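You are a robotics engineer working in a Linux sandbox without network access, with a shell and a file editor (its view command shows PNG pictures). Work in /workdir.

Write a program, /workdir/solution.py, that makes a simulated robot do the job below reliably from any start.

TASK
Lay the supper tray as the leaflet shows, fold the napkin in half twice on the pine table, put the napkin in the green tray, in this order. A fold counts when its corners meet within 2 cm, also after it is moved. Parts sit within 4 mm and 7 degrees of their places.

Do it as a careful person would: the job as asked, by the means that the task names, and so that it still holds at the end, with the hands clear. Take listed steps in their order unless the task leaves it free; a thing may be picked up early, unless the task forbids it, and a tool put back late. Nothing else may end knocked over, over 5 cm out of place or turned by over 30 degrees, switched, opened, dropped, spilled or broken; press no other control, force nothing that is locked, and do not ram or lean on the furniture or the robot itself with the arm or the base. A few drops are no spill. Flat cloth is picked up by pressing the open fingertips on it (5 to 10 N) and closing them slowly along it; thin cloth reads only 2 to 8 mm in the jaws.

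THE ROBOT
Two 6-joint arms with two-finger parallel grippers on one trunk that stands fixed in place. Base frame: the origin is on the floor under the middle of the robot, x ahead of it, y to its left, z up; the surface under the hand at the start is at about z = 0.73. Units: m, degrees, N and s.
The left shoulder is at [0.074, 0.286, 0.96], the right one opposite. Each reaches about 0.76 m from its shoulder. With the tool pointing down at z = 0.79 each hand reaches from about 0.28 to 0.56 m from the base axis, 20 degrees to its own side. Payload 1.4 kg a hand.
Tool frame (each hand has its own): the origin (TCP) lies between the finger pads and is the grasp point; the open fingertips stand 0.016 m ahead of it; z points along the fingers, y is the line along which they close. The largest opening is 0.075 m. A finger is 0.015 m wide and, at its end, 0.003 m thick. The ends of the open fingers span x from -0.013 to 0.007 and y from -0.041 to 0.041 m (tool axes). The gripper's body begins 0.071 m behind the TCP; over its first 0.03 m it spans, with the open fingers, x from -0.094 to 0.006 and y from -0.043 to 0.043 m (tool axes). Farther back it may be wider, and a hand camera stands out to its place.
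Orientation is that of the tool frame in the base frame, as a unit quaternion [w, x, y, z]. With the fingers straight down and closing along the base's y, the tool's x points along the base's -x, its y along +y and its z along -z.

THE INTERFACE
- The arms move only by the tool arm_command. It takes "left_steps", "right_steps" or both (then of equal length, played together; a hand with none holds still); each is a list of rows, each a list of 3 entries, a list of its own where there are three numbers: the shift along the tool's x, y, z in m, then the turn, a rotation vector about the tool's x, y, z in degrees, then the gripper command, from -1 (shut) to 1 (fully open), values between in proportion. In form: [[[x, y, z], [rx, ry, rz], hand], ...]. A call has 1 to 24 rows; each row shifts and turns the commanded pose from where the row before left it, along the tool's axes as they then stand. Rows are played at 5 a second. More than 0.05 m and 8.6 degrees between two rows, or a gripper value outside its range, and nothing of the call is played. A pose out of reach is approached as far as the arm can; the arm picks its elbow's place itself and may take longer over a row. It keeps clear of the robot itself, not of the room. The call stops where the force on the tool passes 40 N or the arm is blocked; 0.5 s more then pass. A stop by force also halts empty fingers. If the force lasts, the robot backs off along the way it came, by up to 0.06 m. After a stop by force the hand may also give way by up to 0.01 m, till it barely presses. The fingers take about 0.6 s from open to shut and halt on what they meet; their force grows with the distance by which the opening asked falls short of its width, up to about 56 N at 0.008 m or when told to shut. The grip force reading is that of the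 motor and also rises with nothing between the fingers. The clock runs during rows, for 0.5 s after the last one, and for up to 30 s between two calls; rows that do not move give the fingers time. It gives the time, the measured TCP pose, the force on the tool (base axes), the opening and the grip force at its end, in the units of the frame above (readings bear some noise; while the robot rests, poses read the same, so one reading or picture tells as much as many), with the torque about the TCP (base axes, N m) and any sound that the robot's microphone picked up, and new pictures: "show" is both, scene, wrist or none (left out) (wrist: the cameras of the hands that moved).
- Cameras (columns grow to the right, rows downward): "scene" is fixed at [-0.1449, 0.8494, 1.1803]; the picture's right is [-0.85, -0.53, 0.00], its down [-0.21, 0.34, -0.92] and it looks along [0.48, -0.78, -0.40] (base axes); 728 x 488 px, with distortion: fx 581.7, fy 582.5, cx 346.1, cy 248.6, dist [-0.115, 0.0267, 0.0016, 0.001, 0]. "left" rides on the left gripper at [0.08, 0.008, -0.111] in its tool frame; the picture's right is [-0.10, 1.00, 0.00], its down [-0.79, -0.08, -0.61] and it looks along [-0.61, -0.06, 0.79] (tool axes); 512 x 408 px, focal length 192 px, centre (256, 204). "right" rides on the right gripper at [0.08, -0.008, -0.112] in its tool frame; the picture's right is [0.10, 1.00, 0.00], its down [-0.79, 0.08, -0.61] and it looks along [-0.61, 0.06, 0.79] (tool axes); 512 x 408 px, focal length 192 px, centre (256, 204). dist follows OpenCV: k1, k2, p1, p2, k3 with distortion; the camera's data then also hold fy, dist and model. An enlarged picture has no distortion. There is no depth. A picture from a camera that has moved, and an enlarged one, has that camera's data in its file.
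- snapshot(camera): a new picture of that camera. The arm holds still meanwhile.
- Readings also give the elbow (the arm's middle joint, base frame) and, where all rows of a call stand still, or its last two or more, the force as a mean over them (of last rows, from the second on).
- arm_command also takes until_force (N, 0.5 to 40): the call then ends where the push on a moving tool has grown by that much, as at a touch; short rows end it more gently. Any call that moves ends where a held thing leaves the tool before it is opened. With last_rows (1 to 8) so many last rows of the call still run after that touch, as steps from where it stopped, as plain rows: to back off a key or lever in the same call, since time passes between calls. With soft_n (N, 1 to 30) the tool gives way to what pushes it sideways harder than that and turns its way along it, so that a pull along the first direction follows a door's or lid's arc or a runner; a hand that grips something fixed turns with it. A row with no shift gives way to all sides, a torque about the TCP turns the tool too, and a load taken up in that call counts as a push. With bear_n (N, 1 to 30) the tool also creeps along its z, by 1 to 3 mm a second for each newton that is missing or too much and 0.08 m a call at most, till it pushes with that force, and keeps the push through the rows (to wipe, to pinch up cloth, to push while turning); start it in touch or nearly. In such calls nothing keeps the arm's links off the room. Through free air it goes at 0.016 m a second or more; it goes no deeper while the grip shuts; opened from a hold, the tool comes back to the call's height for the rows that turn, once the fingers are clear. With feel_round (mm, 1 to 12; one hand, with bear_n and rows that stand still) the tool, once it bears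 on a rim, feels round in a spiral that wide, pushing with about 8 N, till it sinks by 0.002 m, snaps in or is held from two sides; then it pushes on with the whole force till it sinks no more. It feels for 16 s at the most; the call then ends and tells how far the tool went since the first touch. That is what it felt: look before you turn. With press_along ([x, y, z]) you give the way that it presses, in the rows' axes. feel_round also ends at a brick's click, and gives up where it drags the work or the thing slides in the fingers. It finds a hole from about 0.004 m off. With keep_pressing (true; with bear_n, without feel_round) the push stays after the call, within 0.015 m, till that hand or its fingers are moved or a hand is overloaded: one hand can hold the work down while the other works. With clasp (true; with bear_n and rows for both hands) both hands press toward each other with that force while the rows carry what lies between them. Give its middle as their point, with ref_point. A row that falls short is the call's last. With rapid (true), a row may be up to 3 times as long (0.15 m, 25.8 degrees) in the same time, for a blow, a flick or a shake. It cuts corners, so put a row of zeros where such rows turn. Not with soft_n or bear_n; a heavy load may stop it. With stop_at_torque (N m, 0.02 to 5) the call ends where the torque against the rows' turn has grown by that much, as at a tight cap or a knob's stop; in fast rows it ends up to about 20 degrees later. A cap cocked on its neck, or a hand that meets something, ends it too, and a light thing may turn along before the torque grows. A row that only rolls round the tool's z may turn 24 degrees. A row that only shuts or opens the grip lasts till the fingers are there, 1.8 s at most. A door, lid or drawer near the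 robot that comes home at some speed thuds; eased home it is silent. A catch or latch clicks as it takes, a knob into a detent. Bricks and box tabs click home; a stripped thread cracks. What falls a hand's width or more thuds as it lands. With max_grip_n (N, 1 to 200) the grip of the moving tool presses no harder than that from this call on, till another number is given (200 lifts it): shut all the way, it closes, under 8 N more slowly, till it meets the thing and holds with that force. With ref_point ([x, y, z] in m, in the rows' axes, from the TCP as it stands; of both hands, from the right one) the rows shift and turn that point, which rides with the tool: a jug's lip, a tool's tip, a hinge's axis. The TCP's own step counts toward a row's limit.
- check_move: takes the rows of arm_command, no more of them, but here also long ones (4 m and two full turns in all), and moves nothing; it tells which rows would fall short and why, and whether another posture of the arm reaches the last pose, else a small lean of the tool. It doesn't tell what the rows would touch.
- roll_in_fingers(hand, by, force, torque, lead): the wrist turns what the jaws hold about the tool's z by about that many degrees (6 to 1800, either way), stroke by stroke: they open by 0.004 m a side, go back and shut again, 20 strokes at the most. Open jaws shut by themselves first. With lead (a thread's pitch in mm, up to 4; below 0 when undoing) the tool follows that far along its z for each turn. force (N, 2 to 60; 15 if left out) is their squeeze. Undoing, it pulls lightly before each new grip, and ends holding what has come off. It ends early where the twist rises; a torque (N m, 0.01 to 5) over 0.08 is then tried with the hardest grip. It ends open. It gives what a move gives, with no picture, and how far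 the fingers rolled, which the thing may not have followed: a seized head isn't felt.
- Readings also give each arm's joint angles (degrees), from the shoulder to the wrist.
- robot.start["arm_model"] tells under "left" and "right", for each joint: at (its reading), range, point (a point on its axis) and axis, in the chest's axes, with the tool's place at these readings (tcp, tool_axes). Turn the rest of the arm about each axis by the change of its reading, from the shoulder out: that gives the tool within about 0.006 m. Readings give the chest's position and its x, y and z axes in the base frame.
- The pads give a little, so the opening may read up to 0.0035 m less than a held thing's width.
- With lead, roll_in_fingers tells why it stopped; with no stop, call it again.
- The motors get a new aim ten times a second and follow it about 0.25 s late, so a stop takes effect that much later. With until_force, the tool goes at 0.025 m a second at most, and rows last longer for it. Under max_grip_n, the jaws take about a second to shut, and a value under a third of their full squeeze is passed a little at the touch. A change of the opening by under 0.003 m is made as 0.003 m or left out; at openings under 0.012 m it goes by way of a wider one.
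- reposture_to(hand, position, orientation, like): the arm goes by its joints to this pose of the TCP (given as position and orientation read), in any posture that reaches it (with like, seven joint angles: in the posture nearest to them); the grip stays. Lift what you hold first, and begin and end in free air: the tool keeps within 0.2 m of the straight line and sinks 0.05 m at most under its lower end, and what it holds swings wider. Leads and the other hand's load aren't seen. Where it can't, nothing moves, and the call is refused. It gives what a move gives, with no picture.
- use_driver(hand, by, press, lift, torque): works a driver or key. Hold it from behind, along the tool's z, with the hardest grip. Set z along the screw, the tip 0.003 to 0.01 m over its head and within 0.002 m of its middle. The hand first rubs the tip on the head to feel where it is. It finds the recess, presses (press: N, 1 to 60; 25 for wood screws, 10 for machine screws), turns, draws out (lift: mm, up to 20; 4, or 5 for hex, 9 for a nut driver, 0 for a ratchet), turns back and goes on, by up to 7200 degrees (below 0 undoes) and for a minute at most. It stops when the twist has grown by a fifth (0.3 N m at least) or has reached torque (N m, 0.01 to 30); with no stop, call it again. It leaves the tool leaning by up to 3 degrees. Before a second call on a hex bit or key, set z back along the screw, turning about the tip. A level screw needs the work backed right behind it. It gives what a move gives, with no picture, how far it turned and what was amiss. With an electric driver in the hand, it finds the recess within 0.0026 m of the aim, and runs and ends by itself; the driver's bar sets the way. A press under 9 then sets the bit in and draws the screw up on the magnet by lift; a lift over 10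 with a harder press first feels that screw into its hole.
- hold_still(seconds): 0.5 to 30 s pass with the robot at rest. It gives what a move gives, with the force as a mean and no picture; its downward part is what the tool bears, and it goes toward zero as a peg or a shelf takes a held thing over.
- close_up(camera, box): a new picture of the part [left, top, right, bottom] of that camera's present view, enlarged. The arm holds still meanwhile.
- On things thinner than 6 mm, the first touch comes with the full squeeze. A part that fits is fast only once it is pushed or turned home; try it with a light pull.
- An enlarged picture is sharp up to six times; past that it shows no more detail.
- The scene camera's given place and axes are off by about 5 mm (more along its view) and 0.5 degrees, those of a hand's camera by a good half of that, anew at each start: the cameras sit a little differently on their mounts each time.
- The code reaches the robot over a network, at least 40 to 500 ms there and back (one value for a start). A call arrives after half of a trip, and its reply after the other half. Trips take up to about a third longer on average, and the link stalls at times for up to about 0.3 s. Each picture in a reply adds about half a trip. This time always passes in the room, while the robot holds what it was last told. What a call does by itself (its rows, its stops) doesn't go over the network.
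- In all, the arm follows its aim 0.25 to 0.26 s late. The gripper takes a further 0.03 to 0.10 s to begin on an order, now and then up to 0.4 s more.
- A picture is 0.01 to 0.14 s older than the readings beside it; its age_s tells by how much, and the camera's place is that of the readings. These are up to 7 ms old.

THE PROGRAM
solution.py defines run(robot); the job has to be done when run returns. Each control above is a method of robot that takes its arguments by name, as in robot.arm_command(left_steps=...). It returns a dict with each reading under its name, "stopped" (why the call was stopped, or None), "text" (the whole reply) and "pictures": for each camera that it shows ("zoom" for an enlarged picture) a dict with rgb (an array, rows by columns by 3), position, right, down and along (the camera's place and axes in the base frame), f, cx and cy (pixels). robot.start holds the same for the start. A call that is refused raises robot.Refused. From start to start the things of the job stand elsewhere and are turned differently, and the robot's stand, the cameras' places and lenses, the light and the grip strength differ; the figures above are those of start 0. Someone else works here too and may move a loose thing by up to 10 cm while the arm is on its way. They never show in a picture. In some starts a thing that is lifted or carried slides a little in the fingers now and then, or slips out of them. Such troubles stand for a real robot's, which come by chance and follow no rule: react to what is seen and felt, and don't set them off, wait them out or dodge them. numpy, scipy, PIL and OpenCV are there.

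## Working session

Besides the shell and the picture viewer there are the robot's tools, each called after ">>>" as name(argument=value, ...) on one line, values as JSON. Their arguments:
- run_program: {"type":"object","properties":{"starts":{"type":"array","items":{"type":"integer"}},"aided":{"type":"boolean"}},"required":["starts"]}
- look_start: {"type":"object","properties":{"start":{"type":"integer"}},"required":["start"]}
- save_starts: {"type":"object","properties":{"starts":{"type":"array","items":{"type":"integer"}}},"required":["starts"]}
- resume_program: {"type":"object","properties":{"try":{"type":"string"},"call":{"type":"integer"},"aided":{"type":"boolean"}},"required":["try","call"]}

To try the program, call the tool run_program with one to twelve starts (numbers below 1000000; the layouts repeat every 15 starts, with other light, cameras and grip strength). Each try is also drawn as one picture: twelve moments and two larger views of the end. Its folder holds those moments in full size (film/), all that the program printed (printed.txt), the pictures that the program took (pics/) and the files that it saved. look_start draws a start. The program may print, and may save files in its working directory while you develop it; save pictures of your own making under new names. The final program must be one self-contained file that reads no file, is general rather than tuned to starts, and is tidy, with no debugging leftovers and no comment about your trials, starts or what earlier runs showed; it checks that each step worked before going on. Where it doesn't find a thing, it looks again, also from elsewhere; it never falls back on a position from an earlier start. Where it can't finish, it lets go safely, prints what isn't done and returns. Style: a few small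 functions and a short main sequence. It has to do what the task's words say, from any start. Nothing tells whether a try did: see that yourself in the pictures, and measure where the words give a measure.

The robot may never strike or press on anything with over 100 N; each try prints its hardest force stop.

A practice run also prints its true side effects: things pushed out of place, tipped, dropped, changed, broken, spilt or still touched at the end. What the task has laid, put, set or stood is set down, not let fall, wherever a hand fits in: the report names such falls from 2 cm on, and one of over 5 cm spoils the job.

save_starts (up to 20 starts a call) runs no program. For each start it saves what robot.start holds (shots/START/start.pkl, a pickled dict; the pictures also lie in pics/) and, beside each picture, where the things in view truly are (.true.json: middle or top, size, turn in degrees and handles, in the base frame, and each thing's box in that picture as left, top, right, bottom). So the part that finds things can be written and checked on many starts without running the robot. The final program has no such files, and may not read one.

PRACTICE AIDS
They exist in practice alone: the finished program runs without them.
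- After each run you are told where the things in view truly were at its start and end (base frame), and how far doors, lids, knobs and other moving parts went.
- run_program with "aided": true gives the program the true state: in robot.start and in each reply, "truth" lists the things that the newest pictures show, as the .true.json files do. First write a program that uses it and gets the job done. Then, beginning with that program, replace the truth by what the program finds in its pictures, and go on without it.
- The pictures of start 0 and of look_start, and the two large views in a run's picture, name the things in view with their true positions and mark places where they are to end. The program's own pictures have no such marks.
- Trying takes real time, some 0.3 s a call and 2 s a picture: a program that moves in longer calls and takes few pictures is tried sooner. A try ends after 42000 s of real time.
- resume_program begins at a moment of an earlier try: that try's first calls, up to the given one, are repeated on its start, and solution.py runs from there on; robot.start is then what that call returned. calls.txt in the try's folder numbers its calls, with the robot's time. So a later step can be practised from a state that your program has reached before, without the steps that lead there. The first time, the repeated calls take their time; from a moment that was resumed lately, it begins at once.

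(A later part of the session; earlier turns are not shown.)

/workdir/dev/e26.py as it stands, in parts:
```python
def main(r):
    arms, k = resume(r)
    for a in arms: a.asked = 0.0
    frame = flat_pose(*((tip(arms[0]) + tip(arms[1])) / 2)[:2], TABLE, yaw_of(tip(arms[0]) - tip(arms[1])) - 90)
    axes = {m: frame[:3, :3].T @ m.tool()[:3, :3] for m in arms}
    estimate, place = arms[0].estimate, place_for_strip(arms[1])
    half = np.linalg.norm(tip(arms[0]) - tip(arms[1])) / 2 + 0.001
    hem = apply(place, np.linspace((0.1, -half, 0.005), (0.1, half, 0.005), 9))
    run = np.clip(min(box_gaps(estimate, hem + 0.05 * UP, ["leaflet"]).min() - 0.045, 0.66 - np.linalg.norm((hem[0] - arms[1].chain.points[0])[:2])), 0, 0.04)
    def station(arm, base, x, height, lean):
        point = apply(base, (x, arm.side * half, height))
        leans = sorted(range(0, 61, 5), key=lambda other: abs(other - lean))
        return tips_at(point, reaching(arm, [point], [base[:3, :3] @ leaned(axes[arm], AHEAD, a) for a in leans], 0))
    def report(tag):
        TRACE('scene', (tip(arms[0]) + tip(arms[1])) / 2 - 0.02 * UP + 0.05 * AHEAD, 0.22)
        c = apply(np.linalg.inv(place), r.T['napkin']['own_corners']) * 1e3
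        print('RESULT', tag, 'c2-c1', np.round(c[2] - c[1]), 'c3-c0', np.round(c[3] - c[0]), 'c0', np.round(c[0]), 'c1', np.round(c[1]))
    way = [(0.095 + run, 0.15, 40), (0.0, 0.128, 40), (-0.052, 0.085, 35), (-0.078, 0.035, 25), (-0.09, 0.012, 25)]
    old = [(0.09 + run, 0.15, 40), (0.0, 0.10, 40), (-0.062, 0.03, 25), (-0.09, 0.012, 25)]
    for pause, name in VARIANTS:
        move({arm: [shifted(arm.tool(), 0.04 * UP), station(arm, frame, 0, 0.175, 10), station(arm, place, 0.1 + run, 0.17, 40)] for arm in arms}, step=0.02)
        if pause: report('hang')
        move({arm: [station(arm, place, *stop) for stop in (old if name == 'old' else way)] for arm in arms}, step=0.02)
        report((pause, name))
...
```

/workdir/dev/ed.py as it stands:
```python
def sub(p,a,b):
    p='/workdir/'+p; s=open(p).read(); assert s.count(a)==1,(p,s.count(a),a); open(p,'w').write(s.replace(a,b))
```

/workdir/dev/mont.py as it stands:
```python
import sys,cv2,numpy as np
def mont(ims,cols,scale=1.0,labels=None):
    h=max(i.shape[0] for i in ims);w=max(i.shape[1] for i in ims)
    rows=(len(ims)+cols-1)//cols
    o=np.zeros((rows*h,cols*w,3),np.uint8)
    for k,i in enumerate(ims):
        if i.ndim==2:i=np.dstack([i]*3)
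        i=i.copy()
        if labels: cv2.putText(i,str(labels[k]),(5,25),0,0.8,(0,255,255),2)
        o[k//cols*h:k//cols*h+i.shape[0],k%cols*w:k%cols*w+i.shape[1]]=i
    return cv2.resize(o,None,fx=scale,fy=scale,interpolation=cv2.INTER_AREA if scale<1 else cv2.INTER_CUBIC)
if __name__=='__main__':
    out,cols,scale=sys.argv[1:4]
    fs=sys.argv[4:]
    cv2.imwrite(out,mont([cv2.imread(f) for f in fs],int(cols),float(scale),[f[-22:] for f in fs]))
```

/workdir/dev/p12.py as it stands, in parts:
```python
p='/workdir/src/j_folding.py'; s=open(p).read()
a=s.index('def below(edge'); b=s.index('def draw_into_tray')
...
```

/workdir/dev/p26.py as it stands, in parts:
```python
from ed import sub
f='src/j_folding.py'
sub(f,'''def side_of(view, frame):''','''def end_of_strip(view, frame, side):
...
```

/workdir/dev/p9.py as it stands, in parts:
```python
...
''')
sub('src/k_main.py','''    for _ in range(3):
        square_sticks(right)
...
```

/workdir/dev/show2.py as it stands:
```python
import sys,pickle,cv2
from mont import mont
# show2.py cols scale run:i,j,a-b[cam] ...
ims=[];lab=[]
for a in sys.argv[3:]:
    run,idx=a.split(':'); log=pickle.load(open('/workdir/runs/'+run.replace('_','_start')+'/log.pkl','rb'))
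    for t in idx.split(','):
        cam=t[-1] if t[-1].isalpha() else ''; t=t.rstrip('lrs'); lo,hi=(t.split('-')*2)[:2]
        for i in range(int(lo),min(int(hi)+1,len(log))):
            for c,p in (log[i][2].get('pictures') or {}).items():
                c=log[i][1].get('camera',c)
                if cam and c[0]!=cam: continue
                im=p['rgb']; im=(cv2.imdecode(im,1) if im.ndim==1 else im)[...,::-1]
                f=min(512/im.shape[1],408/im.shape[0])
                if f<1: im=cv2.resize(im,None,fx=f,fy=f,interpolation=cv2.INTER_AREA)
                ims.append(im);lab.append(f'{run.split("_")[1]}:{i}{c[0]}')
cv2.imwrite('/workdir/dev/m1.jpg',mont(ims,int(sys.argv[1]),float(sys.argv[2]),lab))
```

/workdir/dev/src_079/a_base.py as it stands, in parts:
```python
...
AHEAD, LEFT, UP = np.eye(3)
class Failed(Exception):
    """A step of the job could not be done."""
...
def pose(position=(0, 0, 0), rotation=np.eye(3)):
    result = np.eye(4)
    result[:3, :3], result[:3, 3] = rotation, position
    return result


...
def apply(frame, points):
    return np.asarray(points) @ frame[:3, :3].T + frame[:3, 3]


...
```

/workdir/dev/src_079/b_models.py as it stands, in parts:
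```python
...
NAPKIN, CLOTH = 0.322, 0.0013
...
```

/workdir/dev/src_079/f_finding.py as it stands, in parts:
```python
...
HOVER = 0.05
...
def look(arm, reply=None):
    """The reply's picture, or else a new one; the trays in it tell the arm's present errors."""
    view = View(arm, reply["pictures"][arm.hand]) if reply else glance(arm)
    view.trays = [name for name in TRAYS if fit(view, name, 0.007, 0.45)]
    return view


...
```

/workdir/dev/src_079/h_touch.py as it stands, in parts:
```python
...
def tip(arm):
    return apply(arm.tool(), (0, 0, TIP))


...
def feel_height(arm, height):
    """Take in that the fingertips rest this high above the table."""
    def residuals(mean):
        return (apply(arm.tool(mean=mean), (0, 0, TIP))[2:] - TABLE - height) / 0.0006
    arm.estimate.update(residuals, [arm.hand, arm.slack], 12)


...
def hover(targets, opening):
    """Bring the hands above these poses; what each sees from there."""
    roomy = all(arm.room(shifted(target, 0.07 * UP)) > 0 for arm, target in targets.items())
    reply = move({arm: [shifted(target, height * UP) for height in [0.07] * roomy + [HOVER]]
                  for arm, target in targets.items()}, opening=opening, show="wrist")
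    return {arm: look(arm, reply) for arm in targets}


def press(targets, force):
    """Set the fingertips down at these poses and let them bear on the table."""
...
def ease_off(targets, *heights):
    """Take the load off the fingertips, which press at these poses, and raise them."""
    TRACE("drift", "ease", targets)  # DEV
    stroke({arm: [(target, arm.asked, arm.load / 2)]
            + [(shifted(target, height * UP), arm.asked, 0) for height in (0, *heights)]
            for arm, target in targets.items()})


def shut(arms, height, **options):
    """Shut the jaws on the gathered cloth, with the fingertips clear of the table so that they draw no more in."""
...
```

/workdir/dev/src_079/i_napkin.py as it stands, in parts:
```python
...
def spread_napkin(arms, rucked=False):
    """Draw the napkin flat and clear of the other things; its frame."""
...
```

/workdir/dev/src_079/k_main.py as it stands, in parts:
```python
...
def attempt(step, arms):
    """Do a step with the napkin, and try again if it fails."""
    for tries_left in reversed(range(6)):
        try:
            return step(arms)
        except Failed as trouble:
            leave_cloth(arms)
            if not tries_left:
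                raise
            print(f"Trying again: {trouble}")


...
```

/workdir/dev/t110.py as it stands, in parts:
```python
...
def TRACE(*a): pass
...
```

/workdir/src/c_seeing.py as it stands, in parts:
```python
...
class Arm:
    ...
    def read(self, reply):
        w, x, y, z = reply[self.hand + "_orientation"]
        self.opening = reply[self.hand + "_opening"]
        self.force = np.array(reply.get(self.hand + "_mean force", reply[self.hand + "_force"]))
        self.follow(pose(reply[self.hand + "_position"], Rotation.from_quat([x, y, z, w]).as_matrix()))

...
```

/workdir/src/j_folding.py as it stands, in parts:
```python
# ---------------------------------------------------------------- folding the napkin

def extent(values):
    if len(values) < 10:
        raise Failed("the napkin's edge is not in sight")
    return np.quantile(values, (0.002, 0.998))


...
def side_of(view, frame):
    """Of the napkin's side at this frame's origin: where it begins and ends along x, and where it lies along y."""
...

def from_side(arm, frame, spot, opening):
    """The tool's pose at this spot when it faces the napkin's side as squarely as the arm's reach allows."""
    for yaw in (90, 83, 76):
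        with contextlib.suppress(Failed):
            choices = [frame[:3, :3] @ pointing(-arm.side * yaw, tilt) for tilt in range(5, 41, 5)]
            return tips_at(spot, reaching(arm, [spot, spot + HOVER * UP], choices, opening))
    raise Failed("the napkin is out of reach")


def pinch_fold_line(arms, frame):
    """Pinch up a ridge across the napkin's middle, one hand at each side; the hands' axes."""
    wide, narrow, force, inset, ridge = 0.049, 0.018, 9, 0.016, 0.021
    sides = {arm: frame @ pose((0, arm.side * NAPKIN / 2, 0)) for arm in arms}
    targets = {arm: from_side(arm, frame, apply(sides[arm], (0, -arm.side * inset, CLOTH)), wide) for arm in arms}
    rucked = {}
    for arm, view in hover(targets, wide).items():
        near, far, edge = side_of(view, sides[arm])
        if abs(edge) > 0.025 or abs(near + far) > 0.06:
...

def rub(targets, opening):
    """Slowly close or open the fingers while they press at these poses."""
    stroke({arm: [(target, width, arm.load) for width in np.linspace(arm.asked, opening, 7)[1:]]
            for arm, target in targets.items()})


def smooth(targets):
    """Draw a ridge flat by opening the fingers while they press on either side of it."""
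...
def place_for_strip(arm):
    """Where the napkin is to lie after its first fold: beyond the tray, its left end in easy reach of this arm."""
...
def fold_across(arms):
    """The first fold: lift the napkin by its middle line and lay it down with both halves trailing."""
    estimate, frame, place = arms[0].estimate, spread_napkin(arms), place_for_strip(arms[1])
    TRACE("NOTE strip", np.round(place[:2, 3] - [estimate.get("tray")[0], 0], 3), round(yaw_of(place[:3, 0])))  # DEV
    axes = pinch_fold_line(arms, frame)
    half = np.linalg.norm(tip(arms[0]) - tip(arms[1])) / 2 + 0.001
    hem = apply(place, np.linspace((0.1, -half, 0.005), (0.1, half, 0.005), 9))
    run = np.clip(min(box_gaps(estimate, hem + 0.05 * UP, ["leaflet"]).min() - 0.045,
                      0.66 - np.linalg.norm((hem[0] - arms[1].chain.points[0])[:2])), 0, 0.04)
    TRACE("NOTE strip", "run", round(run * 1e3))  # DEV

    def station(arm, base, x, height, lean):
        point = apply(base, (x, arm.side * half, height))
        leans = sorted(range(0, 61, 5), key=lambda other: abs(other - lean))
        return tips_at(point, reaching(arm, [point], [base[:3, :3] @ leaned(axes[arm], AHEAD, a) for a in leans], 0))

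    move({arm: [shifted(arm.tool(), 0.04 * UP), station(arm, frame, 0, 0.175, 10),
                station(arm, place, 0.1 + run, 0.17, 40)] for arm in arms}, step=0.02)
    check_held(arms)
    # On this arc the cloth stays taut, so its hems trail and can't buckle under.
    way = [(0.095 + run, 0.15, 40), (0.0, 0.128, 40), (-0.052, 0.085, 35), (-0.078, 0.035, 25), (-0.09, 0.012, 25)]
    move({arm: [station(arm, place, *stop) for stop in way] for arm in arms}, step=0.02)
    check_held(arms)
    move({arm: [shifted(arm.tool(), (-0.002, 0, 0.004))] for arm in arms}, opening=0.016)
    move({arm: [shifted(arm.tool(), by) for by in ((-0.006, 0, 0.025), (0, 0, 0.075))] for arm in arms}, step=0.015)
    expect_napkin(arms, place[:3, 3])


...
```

```bash
cd /workdir/dev; cat ../runs/080_start291/out.txt | cut -c1-200 | grep -v "fit\|reaching"; python3 show2.py 4 0.75 080_291:2l,5-14l
```

```text
#1 t=277.4 {'show': 'wrist'}  l4 [0.319 0.119 1.022] F[0.5, 0.6, -0.7] o=74.6 g=0 r4 [ 0.315 -0.182  1.034] F[-0.5, 0.4, -0.5] o=75.0 g=0
   corners [[724, 101], [408, 145], [367, -179], [680, -221]] [1, 1, 1, 1]
  napkin seen [[0.681, -0.228, 0.731], [0.721, 0.09, 0.731], [0.407, 0.134, 0.731], [0.369, -0.183, 0.731]] 0.736 1.0
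   NOTE spread [ 7. -6.  2.] gain 5 slack 2 [0, 2] 
#2 t=282.1 {'show': 'wrist'}  l15 [0.566 0.111 0.794] F[-1.1, -0.4, 1.5] o=48.6 g=0 r15 [ 0.518 -0.187  0.8  ] F[-3.6, -1.1, 0.2] o=50.1 g=0
   side left -164 163
   side right -161 160
#3 t=283.6 {'max_grip_n': 200}  l2 [0.561 0.111 0.76 ] F[3.9, 0.2, -0.6] o=48.6 g=0 r2 [ 0.521 -0.181  0.778] F[0.7, -0.1, 1.3] o=50.1 g=0
   NOTE above [-1.  2. -1.] [ 2. -1.  6.]
#4 t=286.1   l6 [0.562 0.113 0.744] F[-1.5, 0.6, 13.8] o=48.6 g=0 r6 [ 0.518 -0.182  0.749] F[-1.9, -0.4, 8.4] o=47.1 g=1
   drift press [0.4 4.4 5.4][0.5 0.2 0.8] [-0.7 -1.7 -0.4][-0.1  0.4 -0.2]
TORQUE [0.0, -0.11, -0.04] [-1.5, 0.6, 13.8]
#5 close_up {'camera': 'left', 'box': [126, 70, 386, 278]}
#6 t=289.1   l6 [0.562 0.112 0.745] F[-0.5, -0.8, 11.6] o=16.8 g=1 r6 [ 0.518 -0.182  0.749] F[-0.8, 0.2, 7.4] o=16.5 g=1
#7 close_up {'camera': 'left', 'box': [126, 70, 386, 278]}
   drift ease [1.3 3.1 1.2][0.1 0.1 0.5] [-0.9 -1.8  0. ][-0.1  0.4 -0.2]
#8 t=290.8   l4 [0.56  0.111 0.746] F[-1.7, 0.6, 0.5] o=16.6 g=0 r4 [ 0.516 -0.183  0.755] F[-0.3, 0.5, -0.9] o=16.3 g=0
#9 close_up {'camera': 'left', 'box': [126, 70, 386, 278]}
#10 t=291.8   l1 [0.558 0.112 0.75 ] F[-0.6, 0.7, 0.0] o=16.5 g=0 r1 [ 0.517 -0.183  0.757] F[0.8, -0.3, -0.1] o=16.3 g=0
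   steer [-2.1  0.5 -1.1] [ 0.5 -0.2  0.2]
#11 t=298.3 {'show': 'wrist'}  l3 [0.559 0.112 0.751] F[-0.3, 0.5, -0.2] o=1.8 g=55 r3 [ 0.517 -0.183  0.758] F[-0.7, 0.3, 0.2] o=1.8 g=55
   HELD [1.8, 1.8] [9.0, 11.0]
   side left -48 144
PINCH {'wide': 0.049, 'narrow': 0.018, 'force': 9, 'inset': 0.016, 'off': -0.004} l o 1.8 far 144 | far -11 -2 -7 near 17 0 0
   side right -144 141
PINCH {'wide': 0.049, 'narrow': 0.018, 'force': 9, 'inset': 0.016, 'off': -0.004} r o 1.8 far 141 | far -17 1 -8 near 16 0 0
#12 close_up {'camera': 'left', 'box': [126, 70, 386, 278]}
wall 46.483039140701294 cpu 1.8804556460000001
```

View /workdir/dev/m1.jpg

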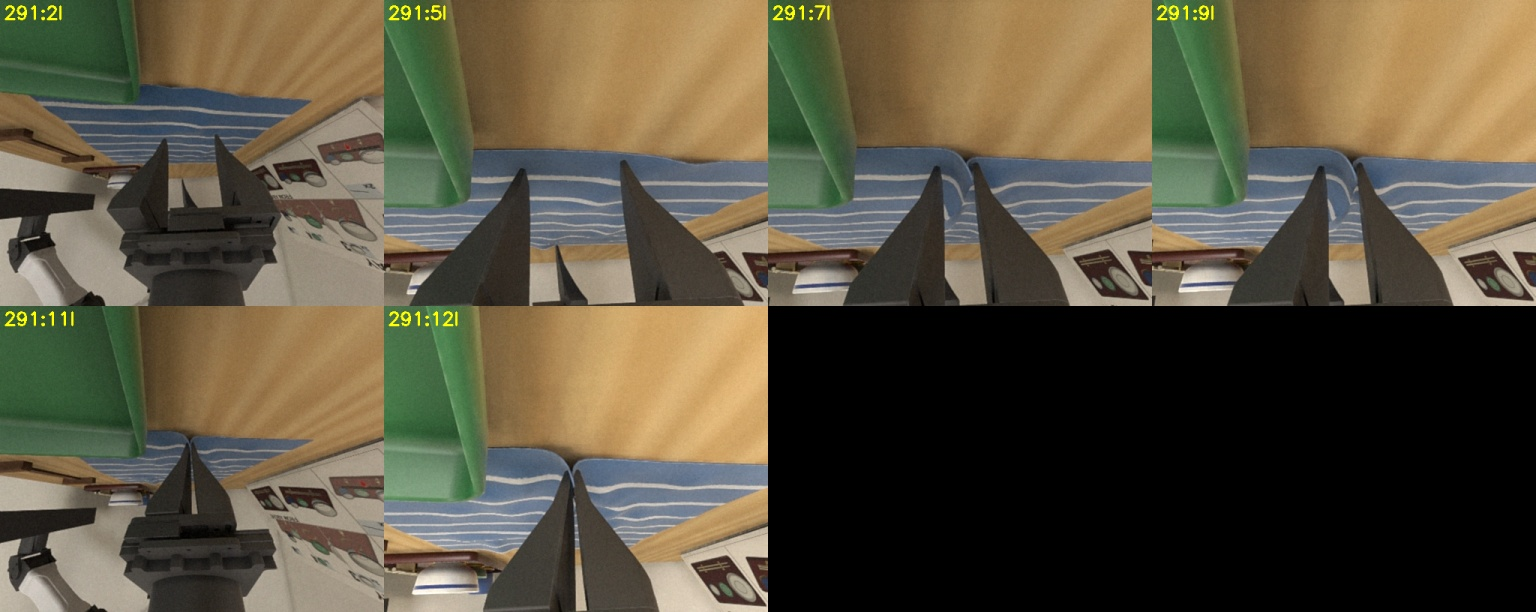

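```bash
cd /workdir/dev; python3 - <<'E'
from ed import sub
s=open('/workdir/src/j_folding.py').read()
a=s.index('def pinch_fold_line'); b=s.index('def rub(')
new='''def aim_at_middle(arms, frame, biases):
    """The hands' poses on the middles of the napkin's two sides, and how much of each side's length is in rucks."""
    sides = {arm: frame @ pose((0, arm.side * NAPKIN / 2, 0)) for arm in arms}
    targets = {arm: from_side(arm, frame, apply(sides[arm], (0, -arm.side * INSET, CLOTH))) for arm in arms}
    rucks = {}
    for (arm, view), bias in zip(hover(targets, GATHERING).items(), biases):
        near, far, edge = side_of(view, sides[arm])
        if abs(edge) > 0.025 or abs(near + far) > 0.06:
            spread_napkin(arms, rucked=True)
            raise Failed("the napkin's side is not where it was seen")
        targets[arm] = from_side(arm, frame, apply(sides[arm], ((near + far) / 2 + bias, edge - arm.side * INSET, CLOTH)))
        rucks[arm] = NAPKIN - (far - near)
    return targets, rucks


def pinch_ridge(frame, targets):
    """Pinch up a ridge across the napkin; for each hand, how much more than half of the cloth lies beyond it."""
    press(targets, 9)
    for arm in targets:
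        feel_height(arm, CLOTH)
    rub(targets, 0.018)
    TRACE("napkin", "gathered")  # DEV
    ease_off(targets, 0.005, 0.011)
    reply, ridge = shut(list(targets), 0.009, show="wrist"), 0.021
    TRACE("napkin", "pinched")  # DEV
    return np.array([side_of(look(arm, reply), pose(tip(arm) + arm.side * INSET * frame[:3, 1], frame[:3, :3]))[1]
                     for arm in targets]) + ridge - NAPKIN / 2


def take_by_middle(arms):
    """Spread the napkin and pinch up its middle line, one hand at each side; its frame and the hands' poses."""
    biases = np.zeros(2)
    for leeway in np.linspace(0, 0.005, 9):    # each try leaves a crease
        frame = spread_napkin(arms, rucked=leeway > 0)
        targets, rucks = aim_at_middle(arms, frame, biases)
        rucked = {arm: targets[arm] for arm in arms if not -0.018 < rucks[arm] < 0.01 + 4 * leeway}
        if not rucked:
            skews = pinch_ridge(frame, targets)
            if np.ptp([*skews, 0]) < 0.0095 + leeway and all(0.0004 < arm.opening < 0.004 for arm in arms):
                return frame, targets
            biases = np.clip(biases + 0.004 * np.sign(skews) * (np.abs(skews) > 0.008), -0.005, 0.005)
        print("Trying the first fold again:", "the napkin is rucked" if rucked else "its middle line was missed")
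        smooth(rucked or targets)
    raise Failed("the fingers do not get hold of the napkin's middle line")


'''
s=s[:a]+new+s[b:]
open('/workdir/src/j_folding.py','w').write(s)
sub('src/j_folding.py','''def from_side(arm, frame, spot, opening):''','''def from_side(arm, frame, spot):''')
sub('src/j_folding.py','''[spot, spot + HOVER * UP], choices, opening))
    raise''','''[spot, spot + HOVER * UP], choices, GATHERING))
    raise''')
sub('src/j_folding.py','''folding the napkin

def extent''','''folding the napkin

GATHERING = 0.049    # the opening from which the jaws gather the first fold
INSET = 0.016        # how far from the napkin's sides they do so


def extent''')
sub('src/j_folding.py','''    estimate, frame, place = arms[0].estimate, spread_napkin(arms), place_for_strip(arms[1])
''','''    estimate, place = arms[0].estimate, place_for_strip(arms[1])
''')
sub('src/j_folding.py','''    axes = pinch_fold_line(arms, frame)
''','''    frame, targets = take_by_middle(arms)
    axes = {arm: frame[:3, :3].T @ targets[arm][:3, :3] for arm in arms}
''')
sub('src/k_main.py','range(6)):\n        try:\n            return step','range(4)):\n        try:\n            return step')
E
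grep -n "corners\|napkin \|NOTE spread\|Trying\|caught" ../runs/079_start309/out.txt | cut -c1-190
```

```text
235:   corners [[720, 191], [399, 196], [372, -92], [688, -133]] [1, 0, 1, 1]
236:  napkin seen [[0.688, -0.137, 0.731], [0.719, 0.184, 0.731], [0.404, 0.191, 0.768], [0.368, -0.093, 0.734]] 0.768 1.0
237:   NOTE spread [  6. -31.   6.] gain 104 slack 6 [0, 2] 
253:   corners [[718, 175], [403, 192], [392, -135], [711, -146]] [1, 0, 1, 1]
254:  napkin seen [[0.712, -0.151, 0.731], [0.718, 0.169, 0.731], [0.403, 0.186, 0.731], [0.389, -0.135, 0.731]] 0.736 1.0
255:   NOTE spread [-3. -4.  2.] gain 8 slack 5 [0, 2] caught
295:   NOTE caught [ -85. -158.    5.] [0.452, 0.294, 0.745] -90.0 0
301:   corners [[679, 196], [370, 149], [383, -131], [705, -129]] [1, 1, 1, 1]
302:  napkin seen [[0.704, -0.133, 0.731], [0.676, 0.19, 0.731], [0.367, 0.136, 0.735], [0.381, -0.131, 0.731]] 0.755 0.97
303:   NOTE spread [12. -5. -4.] gain 15 slack 43 [1, 2] 
323:   corners [[681, 196], [378, 161], [387, -127], [705, -129]] [1, 1, 1, 1]
324:  napkin seen [[0.704, -0.133, 0.731], [0.677, 0.19, 0.731], [0.374, 0.151, 0.735], [0.382, -0.123, 0.731]] 0.749 0.96
325:   NOTE spread [12. -9. -3.] gain 9 slack 35 [1, 2] 
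345:   corners [[681, 196], [390, 171], [387, -128], [704, -129]] [1, 1, 1, 1]
346:  napkin seen [[0.704, -0.133, 0.731], [0.678, 0.19, 0.731], [0.383, 0.158, 0.744], [0.382, -0.126, 0.731]] 0.75 0.97
347:   NOTE spread [ 12. -11.  -2.] gain 11 slack 23 [1, 2] 
367:   corners [[679, 196], [376, 173], [389, -140], [706, -129]] [1, 1, 1, 1]
368:  napkin seen [[0.708, -0.132, 0.731], [0.678, 0.19, 0.731], [0.375, 0.165, 0.733], [0.386, -0.139, 0.731]] 0.745 1.0
369:   NOTE spread [14. -9. -3.] gain 9 slack 11 [0, 2] 
562:   corners [[681, 196], [376, 173], [389, -141], [705, -129]] [1, 1, 1, 1]
563:  napkin seen [[0.708, -0.132, 0.731], [0.678, 0.19, 0.731], [0.375, 0.165, 0.733], [0.386, -0.139, 0.731]] 0.745 1.0
564:   NOTE spread [14. -9. -3.] gain 9 slack 10 [0, 2] 
581:  napkin smoothed [[0.708, -0.124, 0.731], [0.662, 0.196, 0.731], [0.372, 0.164, 0.734], [0.386, -0.139, 0.731]] 0.746 0.97
589:   corners [[665, 204], [372, 170], [391, -143], [708, -120]] [1, 1, 1, 1]
590:  napkin seen [[0.708, -0.123, 0.731], [0.661, 0.197, 0.731], [0.372, 0.164, 0.734], [0.386, -0.139, 0.731]] 0.746 0.97
591:   NOTE spread [ 18. -12.  -6.] gain 16 slack 13 [0, 2] 
610:   corners [[719, 167], [405, 177], [387, -141], [705, -156]] [1, 1, 1, 1]
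611:  napkin seen [[0.705, -0.159, 0.731], [0.716, 0.162, 0.731], [0.401, 0.168, 0.736], [0.385, -0.141, 0.731]] 0.745 1.0
612:   NOTE spread [-2.  4.  2.] gain 3 slack 7 [1, 3] 
613:Trying again: the napkin does not lie flat under the hands
619:   corners [[718, 167], [405, 177], [387, -141], [705, -156]] [1, 1, 1, 1]
620:  napkin seen [[0.705, -0.159, 0.731], [0.716, 0.162, 0.731], [0.401, 0.168, 0.736], [0.385, -0.141, 0.731]] 0.745 1.0
621:   NOTE spread [-2.  4.  2.] gain 3 slack 7 [1, 3] 
637:  napkin gathered [[0.688, -0.161, 0.731], [0.702, 0.161, 0.731], [0.416, 0.169, 0.736], [0.398, -0.142, 0.731]] 0.747 0.92
644:  napkin pinched [[0.682, -0.162, 0.731], [0.696, 0.161, 0.731], [0.415, 0.167, 0.736], [0.403, -0.143, 0.731]] 0.751 0.9
673:   corners [[630, 16], [476, 6], [521, -318], [675, -302]] [1, 1, 1, 1]
674:  napkin seen [[0.673, -0.303, 0.731], [0.626, 0.01, 0.731], [0.595, 0.003, 0.731], [0.667, -0.296, 0.731]] 0.747 0.52
675:  napkin FOLD1 [[0.673, -0.303, 0.731], [0.626, 0.01, 0.731], [0.595, 0.003, 0.731], [0.667, -0.296, 0.731]] 0.747 0.52
722:  napkin pressed [[0.672, -0.304, 0.731], [0.626, 0.01, 0.731], [0.595, 0.003, 0.731], [0.666, -0.296, 0.731]] 0.747 0.52
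741:  napkin scooped [[0.671, -0.292, 0.732], [0.608, 0.023, 0.731], [0.586, 0.007, 0.731], [0.665, -0.287, 0.731]] 0.753 0.5
753:  napkin down [[0.672, -0.293, 0.732], [0.635, -0.21, 0.755], [0.64, -0.216, 0.747], [0.665, -0.287, 0.731]] 0.767 0.26
763:  napkin wings [[0.673, -0.294, 0.731], [0.67, -0.298, 0.733], [0.66, -0.282, 0.752], [0.665, -0.288, 0.731]] 0.753 0.27
770:   corners [[674, -128], [498, -156], [531, -329], [687, -295]] [1, 1, 1, 1]
771:  napkin seen [[0.673, -0.294, 0.731], [0.67, -0.298, 0.733], [0.66, -0.282, 0.752], [0.665, -0.288, 0.731]] 0.753 0.27
772:  napkin FOLD2 [[0.673, -0.294, 0.731], [0.67, -0.298, 0.733], [0.66, -0.282, 0.752], [0.665, -0.288, 0.731]] 0.753 0.27
806:  napkin creased [[0.672, -0.291, 0.731], [0.669, -0.293, 0.733], [0.659, -0.277, 0.752], [0.665, -0.285, 0.731]] 0.753 0.27
816:  napkin drawn [[0.665, -0.235, 0.731], [0.661, -0.236, 0.733], [0.652, -0.216, 0.752], [0.657, -0.229, 0.731]] 0.755 0.27
833:  napkin held [[0.663, -0.246, 0.731], [0.66, -0.247, 0.734], [0.651, -0.226, 0.752], [0.656, -0.24, 0.731]] 0.759 0.26
848:  napkin held [[0.663, -0.247, 0.731], [0.66, -0.247, 0.733], [0.65, -0.227, 0.753], [0.656, -0.24, 0.731]] 0.767 0.26
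861:  napkin carried [[0.523, 0.245, 0.737], [0.519, 0.246, 0.738], [0.512, 0.265, 0.757], [0.516, 0.252, 0.736]] 0.787 0.23
874:  napkin TRAY [[0.523, 0.245, 0.737], [0.519, 0.245, 0.738], [0.512, 0.265, 0.757], [0.516, 0.251, 0.736]] 0.765 0.26
```

```bash
cd /workdir/dev; for d in ../runs/0{36,38,42,58,76,79}_start*; do s=${d##*start}; if grep -q "spread.*caught" $d/out.txt; then echo "== $(basename $d) L$((s%15))"; grep  "   corners\|NOTE spread\|napkin seen" $d/out.txt | grep -B5 -m1 "caught" | cut -c1-130 | grep -v "   corners"; fi; done; grep -n "GREEN" ../src/b_models.py
```

```text
== 036_start184 L4
  napkin seen [[0.726, -0.18, 0.731], [0.748, 0.142, 0.731], [0.426, 0.169, 0.735], [0.405, -0.153, 0.731]] 0.738 1.0
   NOTE spread [-5. -0.  7.] gain 17 slack 0 [1, 3] 
  napkin seen [[0.742, -0.16, 0.731], [0.726, 0.158, 0.731], [0.426, 0.169, 0.735], [0.42, -0.154, 0.731]] 0.747 0.98
   NOTE spread [-1. -7.  3.] gain 10 slack 15 [0, 2] caught
== 038_start199 L4
  napkin seen [[0.726, -0.18, 0.731], [0.748, 0.142, 0.731], [0.426, 0.169, 0.735], [0.405, -0.153, 0.731]] 0.738 1.0
   NOTE spread [-6.  1.  8.] gain 17 slack 0 [1, 3] 
  napkin seen [[0.731, -0.169, 0.731], [0.73, 0.152, 0.731], [0.426, 0.169, 0.735], [0.413, -0.153, 0.731]] 0.744 1.0
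   NOTE spread [-2. -4.  5.] gain 14 slack 8 [0, 2] caught
== 042_start212 L2
  napkin seen [[0.662, -0.17, 0.731], [0.623, 0.149, 0.731], [0.311, 0.119, 0.748], [0.34, -0.194, 0.731]] 0.75 1.0
   NOTE spread [ 2. -5.  0.] gain 4 slack 2 [0, 2] 
  napkin seen [[0.665, -0.175, 0.731], [0.63, 0.143, 0.731], [0.314, 0.12, 0.738], [0.342, -0.197, 0.731]] 0.746 1.0
   NOTE spread [-1. -1.  1.] gain 1 slack 3 [0, 2] caught
== 042_start214 L4
  napkin seen [[0.726, -0.18, 0.731], [0.748, 0.142, 0.731], [0.426, 0.169, 0.735], [0.405, -0.153, 0.731]] 0.738 1.0
   NOTE spread [-5. -0.  8.] gain 17 slack 0 [1, 3] 
  napkin seen [[0.744, -0.159, 0.731], [0.726, 0.158, 0.731], [0.426, 0.169, 0.735], [0.422, -0.154, 0.731]] 0.747 0.98
   NOTE spread [ -4. -10.   2.] gain 10 slack 15 [0, 2] caught
== 042_start227 L2
  napkin seen [[0.659, -0.171, 0.731], [0.621, 0.15, 0.731], [0.308, 0.119, 0.749], [0.337, -0.193, 0.731]] 0.751 1.0
   NOTE spread [ 5. -4.  0.] gain 7 slack 2 [0, 2] 
  napkin seen [[0.666, -0.171, 0.731], [0.625, 0.147, 0.731], [0.309, 0.118, 0.731], [0.344, -0.197, 0.731]] 0.748 1.0
   NOTE spread [ 0. -0. -0.] gain 0 slack 5 [0, 2] caught
== 042_start229 L4
  napkin seen [[0.726, -0.18, 0.731], [0.748, 0.142, 0.731], [0.426, 0.169, 0.735], [0.405, -0.153, 0.731]] 0.738 1.0
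   NOTE spread [-5. -2.  7.] gain 17 slack 0 [1, 3] 
  napkin seen [[0.729, -0.17, 0.731], [0.728, 0.153, 0.731], [0.426, 0.169, 0.735], [0.409, -0.152, 0.731]] 0.745 1.0
   NOTE spread [ 1. -6.  5.] gain 15 slack 11 [0, 2] caught
== 058_start234 L9
  napkin seen [[0.688, -0.137, 0.731], [0.719, 0.184, 0.731], [0.404, 0.191, 0.768], [0.368, -0.093, 0.734]] 0.768 1.0
   NOTE spread [  3. -32.   6.] gain 101 slack 3 [0, 2] 
  napkin seen [[0.706, -0.154, 0.731], [0.717, 0.166, 0.731], [0.401, 0.187, 0.731], [0.384, -0.134, 0.731]] 0.736 1.0
   NOTE spread [ 2. -4.  2.] gain 9 slack 4 [0, 2] caught
== 058_start242 L2
  napkin seen [[0.65, -0.175, 0.731], [0.627, 0.141, 0.731], [0.308, 0.118, 0.731], [0.33, -0.197, 0.733]] 0.747 1.0
   NOTE spread [7. 1. 1.] gain 11 slack 0 [0, 2] 
  napkin seen [[0.656, -0.172, 0.731], [0.628, 0.145, 0.731], [0.31, 0.116, 0.731], [0.336, -0.197, 0.731]] 0.745 1.0
   NOTE spread [ 2. -1.  1.] gain 3 slack 1 [0, 2] caught
== 058_start244 L4
  napkin seen [[0.726, -0.18, 0.731], [0.748, 0.142, 0.731], [0.426, 0.169, 0.735], [0.405, -0.153, 0.731]] 0.738 1.0
   NOTE spread [-14.  -4.   7.] gain 16 slack 0 [1, 3] 
  napkin seen [[0.728, -0.165, 0.731], [0.715, 0.157, 0.731], [0.426, 0.169, 0.735], [0.406, -0.152, 0.731]] 0.751 0.97
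   NOTE spread [-1. -9.  3.] gain 15 slack 14 [0, 2] caught
== 058_start259 L4
  napkin seen [[0.726, -0.18, 0.731], [0.748, 0.142, 0.731], [0.426, 0.169, 0.735], [0.405, -0.153, 0.731]] 0.738 1.0
   NOTE spread [-17.  -1.   9.] gain 16 slack 0 [1, 3] 
  napkin seen [[0.728, -0.161, 0.731], [0.709, 0.162, 0.731], [0.426, 0.169, 0.735], [0.406, -0.152, 0.731]] 0.753 0.97
   NOTE spread [-0. -7.  4.] gain 17 slack 15 [0, 2] caught
== 076_start264 L9
  napkin seen [[0.688, -0.137, 0.731], [0.719, 0.185, 0.731], [0.404, 0.192, 0.768], [0.368, -0.092, 0.734]] 0.768 1.0
   NOTE spread [  3. -31.   6.] gain 99 slack 6 [0, 2] 
  napkin seen [[0.706, -0.154, 0.731], [0.717, 0.168, 0.731], [0.4, 0.188, 0.731], [0.384, -0.133, 0.731]] 0.736 1.0
   NOTE spread [ 0. -3.  3.] gain 10 slack 2 [0, 2] caught
== 076_start274 L4
  napkin seen [[0.726, -0.18, 0.731], [0.748, 0.142, 0.731], [0.426, 0.169, 0.735], [0.405, -0.153, 0.731]] 0.738 1.0
   NOTE spread [-15.  -3.   8.] gain 16 slack 0 [1, 3] 
  napkin seen [[0.725, -0.165, 0.731], [0.715, 0.158, 0.731], [0.426, 0.169, 0.735], [0.404, -0.152, 0.731]] 0.748 0.99
   NOTE spread [-1. -9.  4.] gain 15 slack 10 [0, 2] caught
== 076_start289 L4
  napkin seen [[0.726, -0.18, 0.731], [0.748, 0.142, 0.731], [0.426, 0.169, 0.735], [0.405, -0.153, 0.731]] 0.738 1.0
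   NOTE spread [-16.   0.   9.] gain 16 slack 0 [1, 3] 
  napkin seen [[0.726, -0.16, 0.731], [0.711, 0.161, 0.731], [0.426, 0.169, 0.735], [0.404, -0.152, 0.731]] 0.752 0.98
   NOTE spread [ 0. -8.  4.] gain 21 slack 13 [0, 2] caught
== 079_start295 L10
  napkin seen [[0.722, -0.245, 0.731], [0.723, 0.077, 0.731], [0.405, 0.089, 0.731], [0.399, -0.234, 0.731]] 0.735 1.0
   NOTE spread [-3. -9.  1.] gain 8 slack 1 [0, 2] 
  napkin seen [[0.721, -0.25, 0.731], [0.723, 0.072, 0.731], [0.406, 0.085, 0.731], [0.4, -0.238, 0.731]] 0.735 1.0
   NOTE spread [-3. -4.  1.] gain 4 slack 2 [0, 2] caught
== 079_start304 L4
  napkin seen [[0.726, -0.18, 0.731], [0.748, 0.142, 0.731], [0.426, 0.169, 0.735], [0.405, -0.153, 0.731]] 0.738 1.0
   NOTE spread [-16.  -3.   8.] gain 17 slack 0 [1, 3] 
  napkin seen [[0.726, -0.165, 0.731], [0.716, 0.156, 0.731], [0.426, 0.169, 0.735], [0.404, -0.152, 0.731]] 0.75 0.98
   NOTE spread [-3. -7.  5.] gain 16 slack 11 [0, 2] caught
== 079_start309 L9
  napkin seen [[0.688, -0.137, 0.731], [0.719, 0.184, 0.731], [0.404, 0.191, 0.768], [0.368, -0.093, 0.734]] 0.768 1.0
   NOTE spread [  6. -31.   6.] gain 104 slack 6 [0, 2] 
  napkin seen [[0.712, -0.151, 0.731], [0.718, 0.169, 0.731], [0.403, 0.186, 0.731], [0.389, -0.135, 0.731]] 0.736 1.0
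   NOTE spread [-3. -4.  2.] gain 8 slack 5 [0, 2] caught
== 079_start319 L4
  napkin seen [[0.726, -0.18, 0.731], [0.748, 0.142, 0.731], [0.426, 0.169, 0.735], [0.405, -0.153, 0.731]] 0.738 1.0
   NOTE spread [-16.  -0.   8.] gain 15 slack 0 [0, 2] 
  napkin seen [[0.727, -0.162, 0.731], [0.714, 0.159, 0.731], [0.426, 0.169, 0.735], [0.405, -0.152, 0.731]] 0.752 0.98
   NOTE spread [-2. -6.  4.] gain 16 slack 14 [0, 2] caught
== 079_start334 L4
  napkin seen [[0.726, -0.18, 0.731], [0.748, 0.142, 0.731], [0.426, 0.169, 0.735], [0.405, -0.153, 0.731]] 0.738 1.0
   NOTE spread [-15.  -1.   9.] gain 17 slack 0 [1, 3] 
  napkin seen [[0.727, -0.162, 0.731], [0.712, 0.16, 0.731], [0.426, 0.169, 0.735], [0.405, -0.152, 0.731]] 0.752 0.97
   NOTE spread [-0. -8.  4.] gain 19 slack 15 [0, 2] caught
66:GREEN_HALF, GREEN_FLOOR, GREEN_RIM = 0.105, 0.005, 0.030
74:    "green tray": Box((GREEN_HALF, GREEN_HALF), GREEN_RIM, 0),
115:    "green tray": straight_edges(rectangle(GREEN_HALF, GREEN_HALF), (GREEN_RIM, 0), "green", 0.02, True),
```

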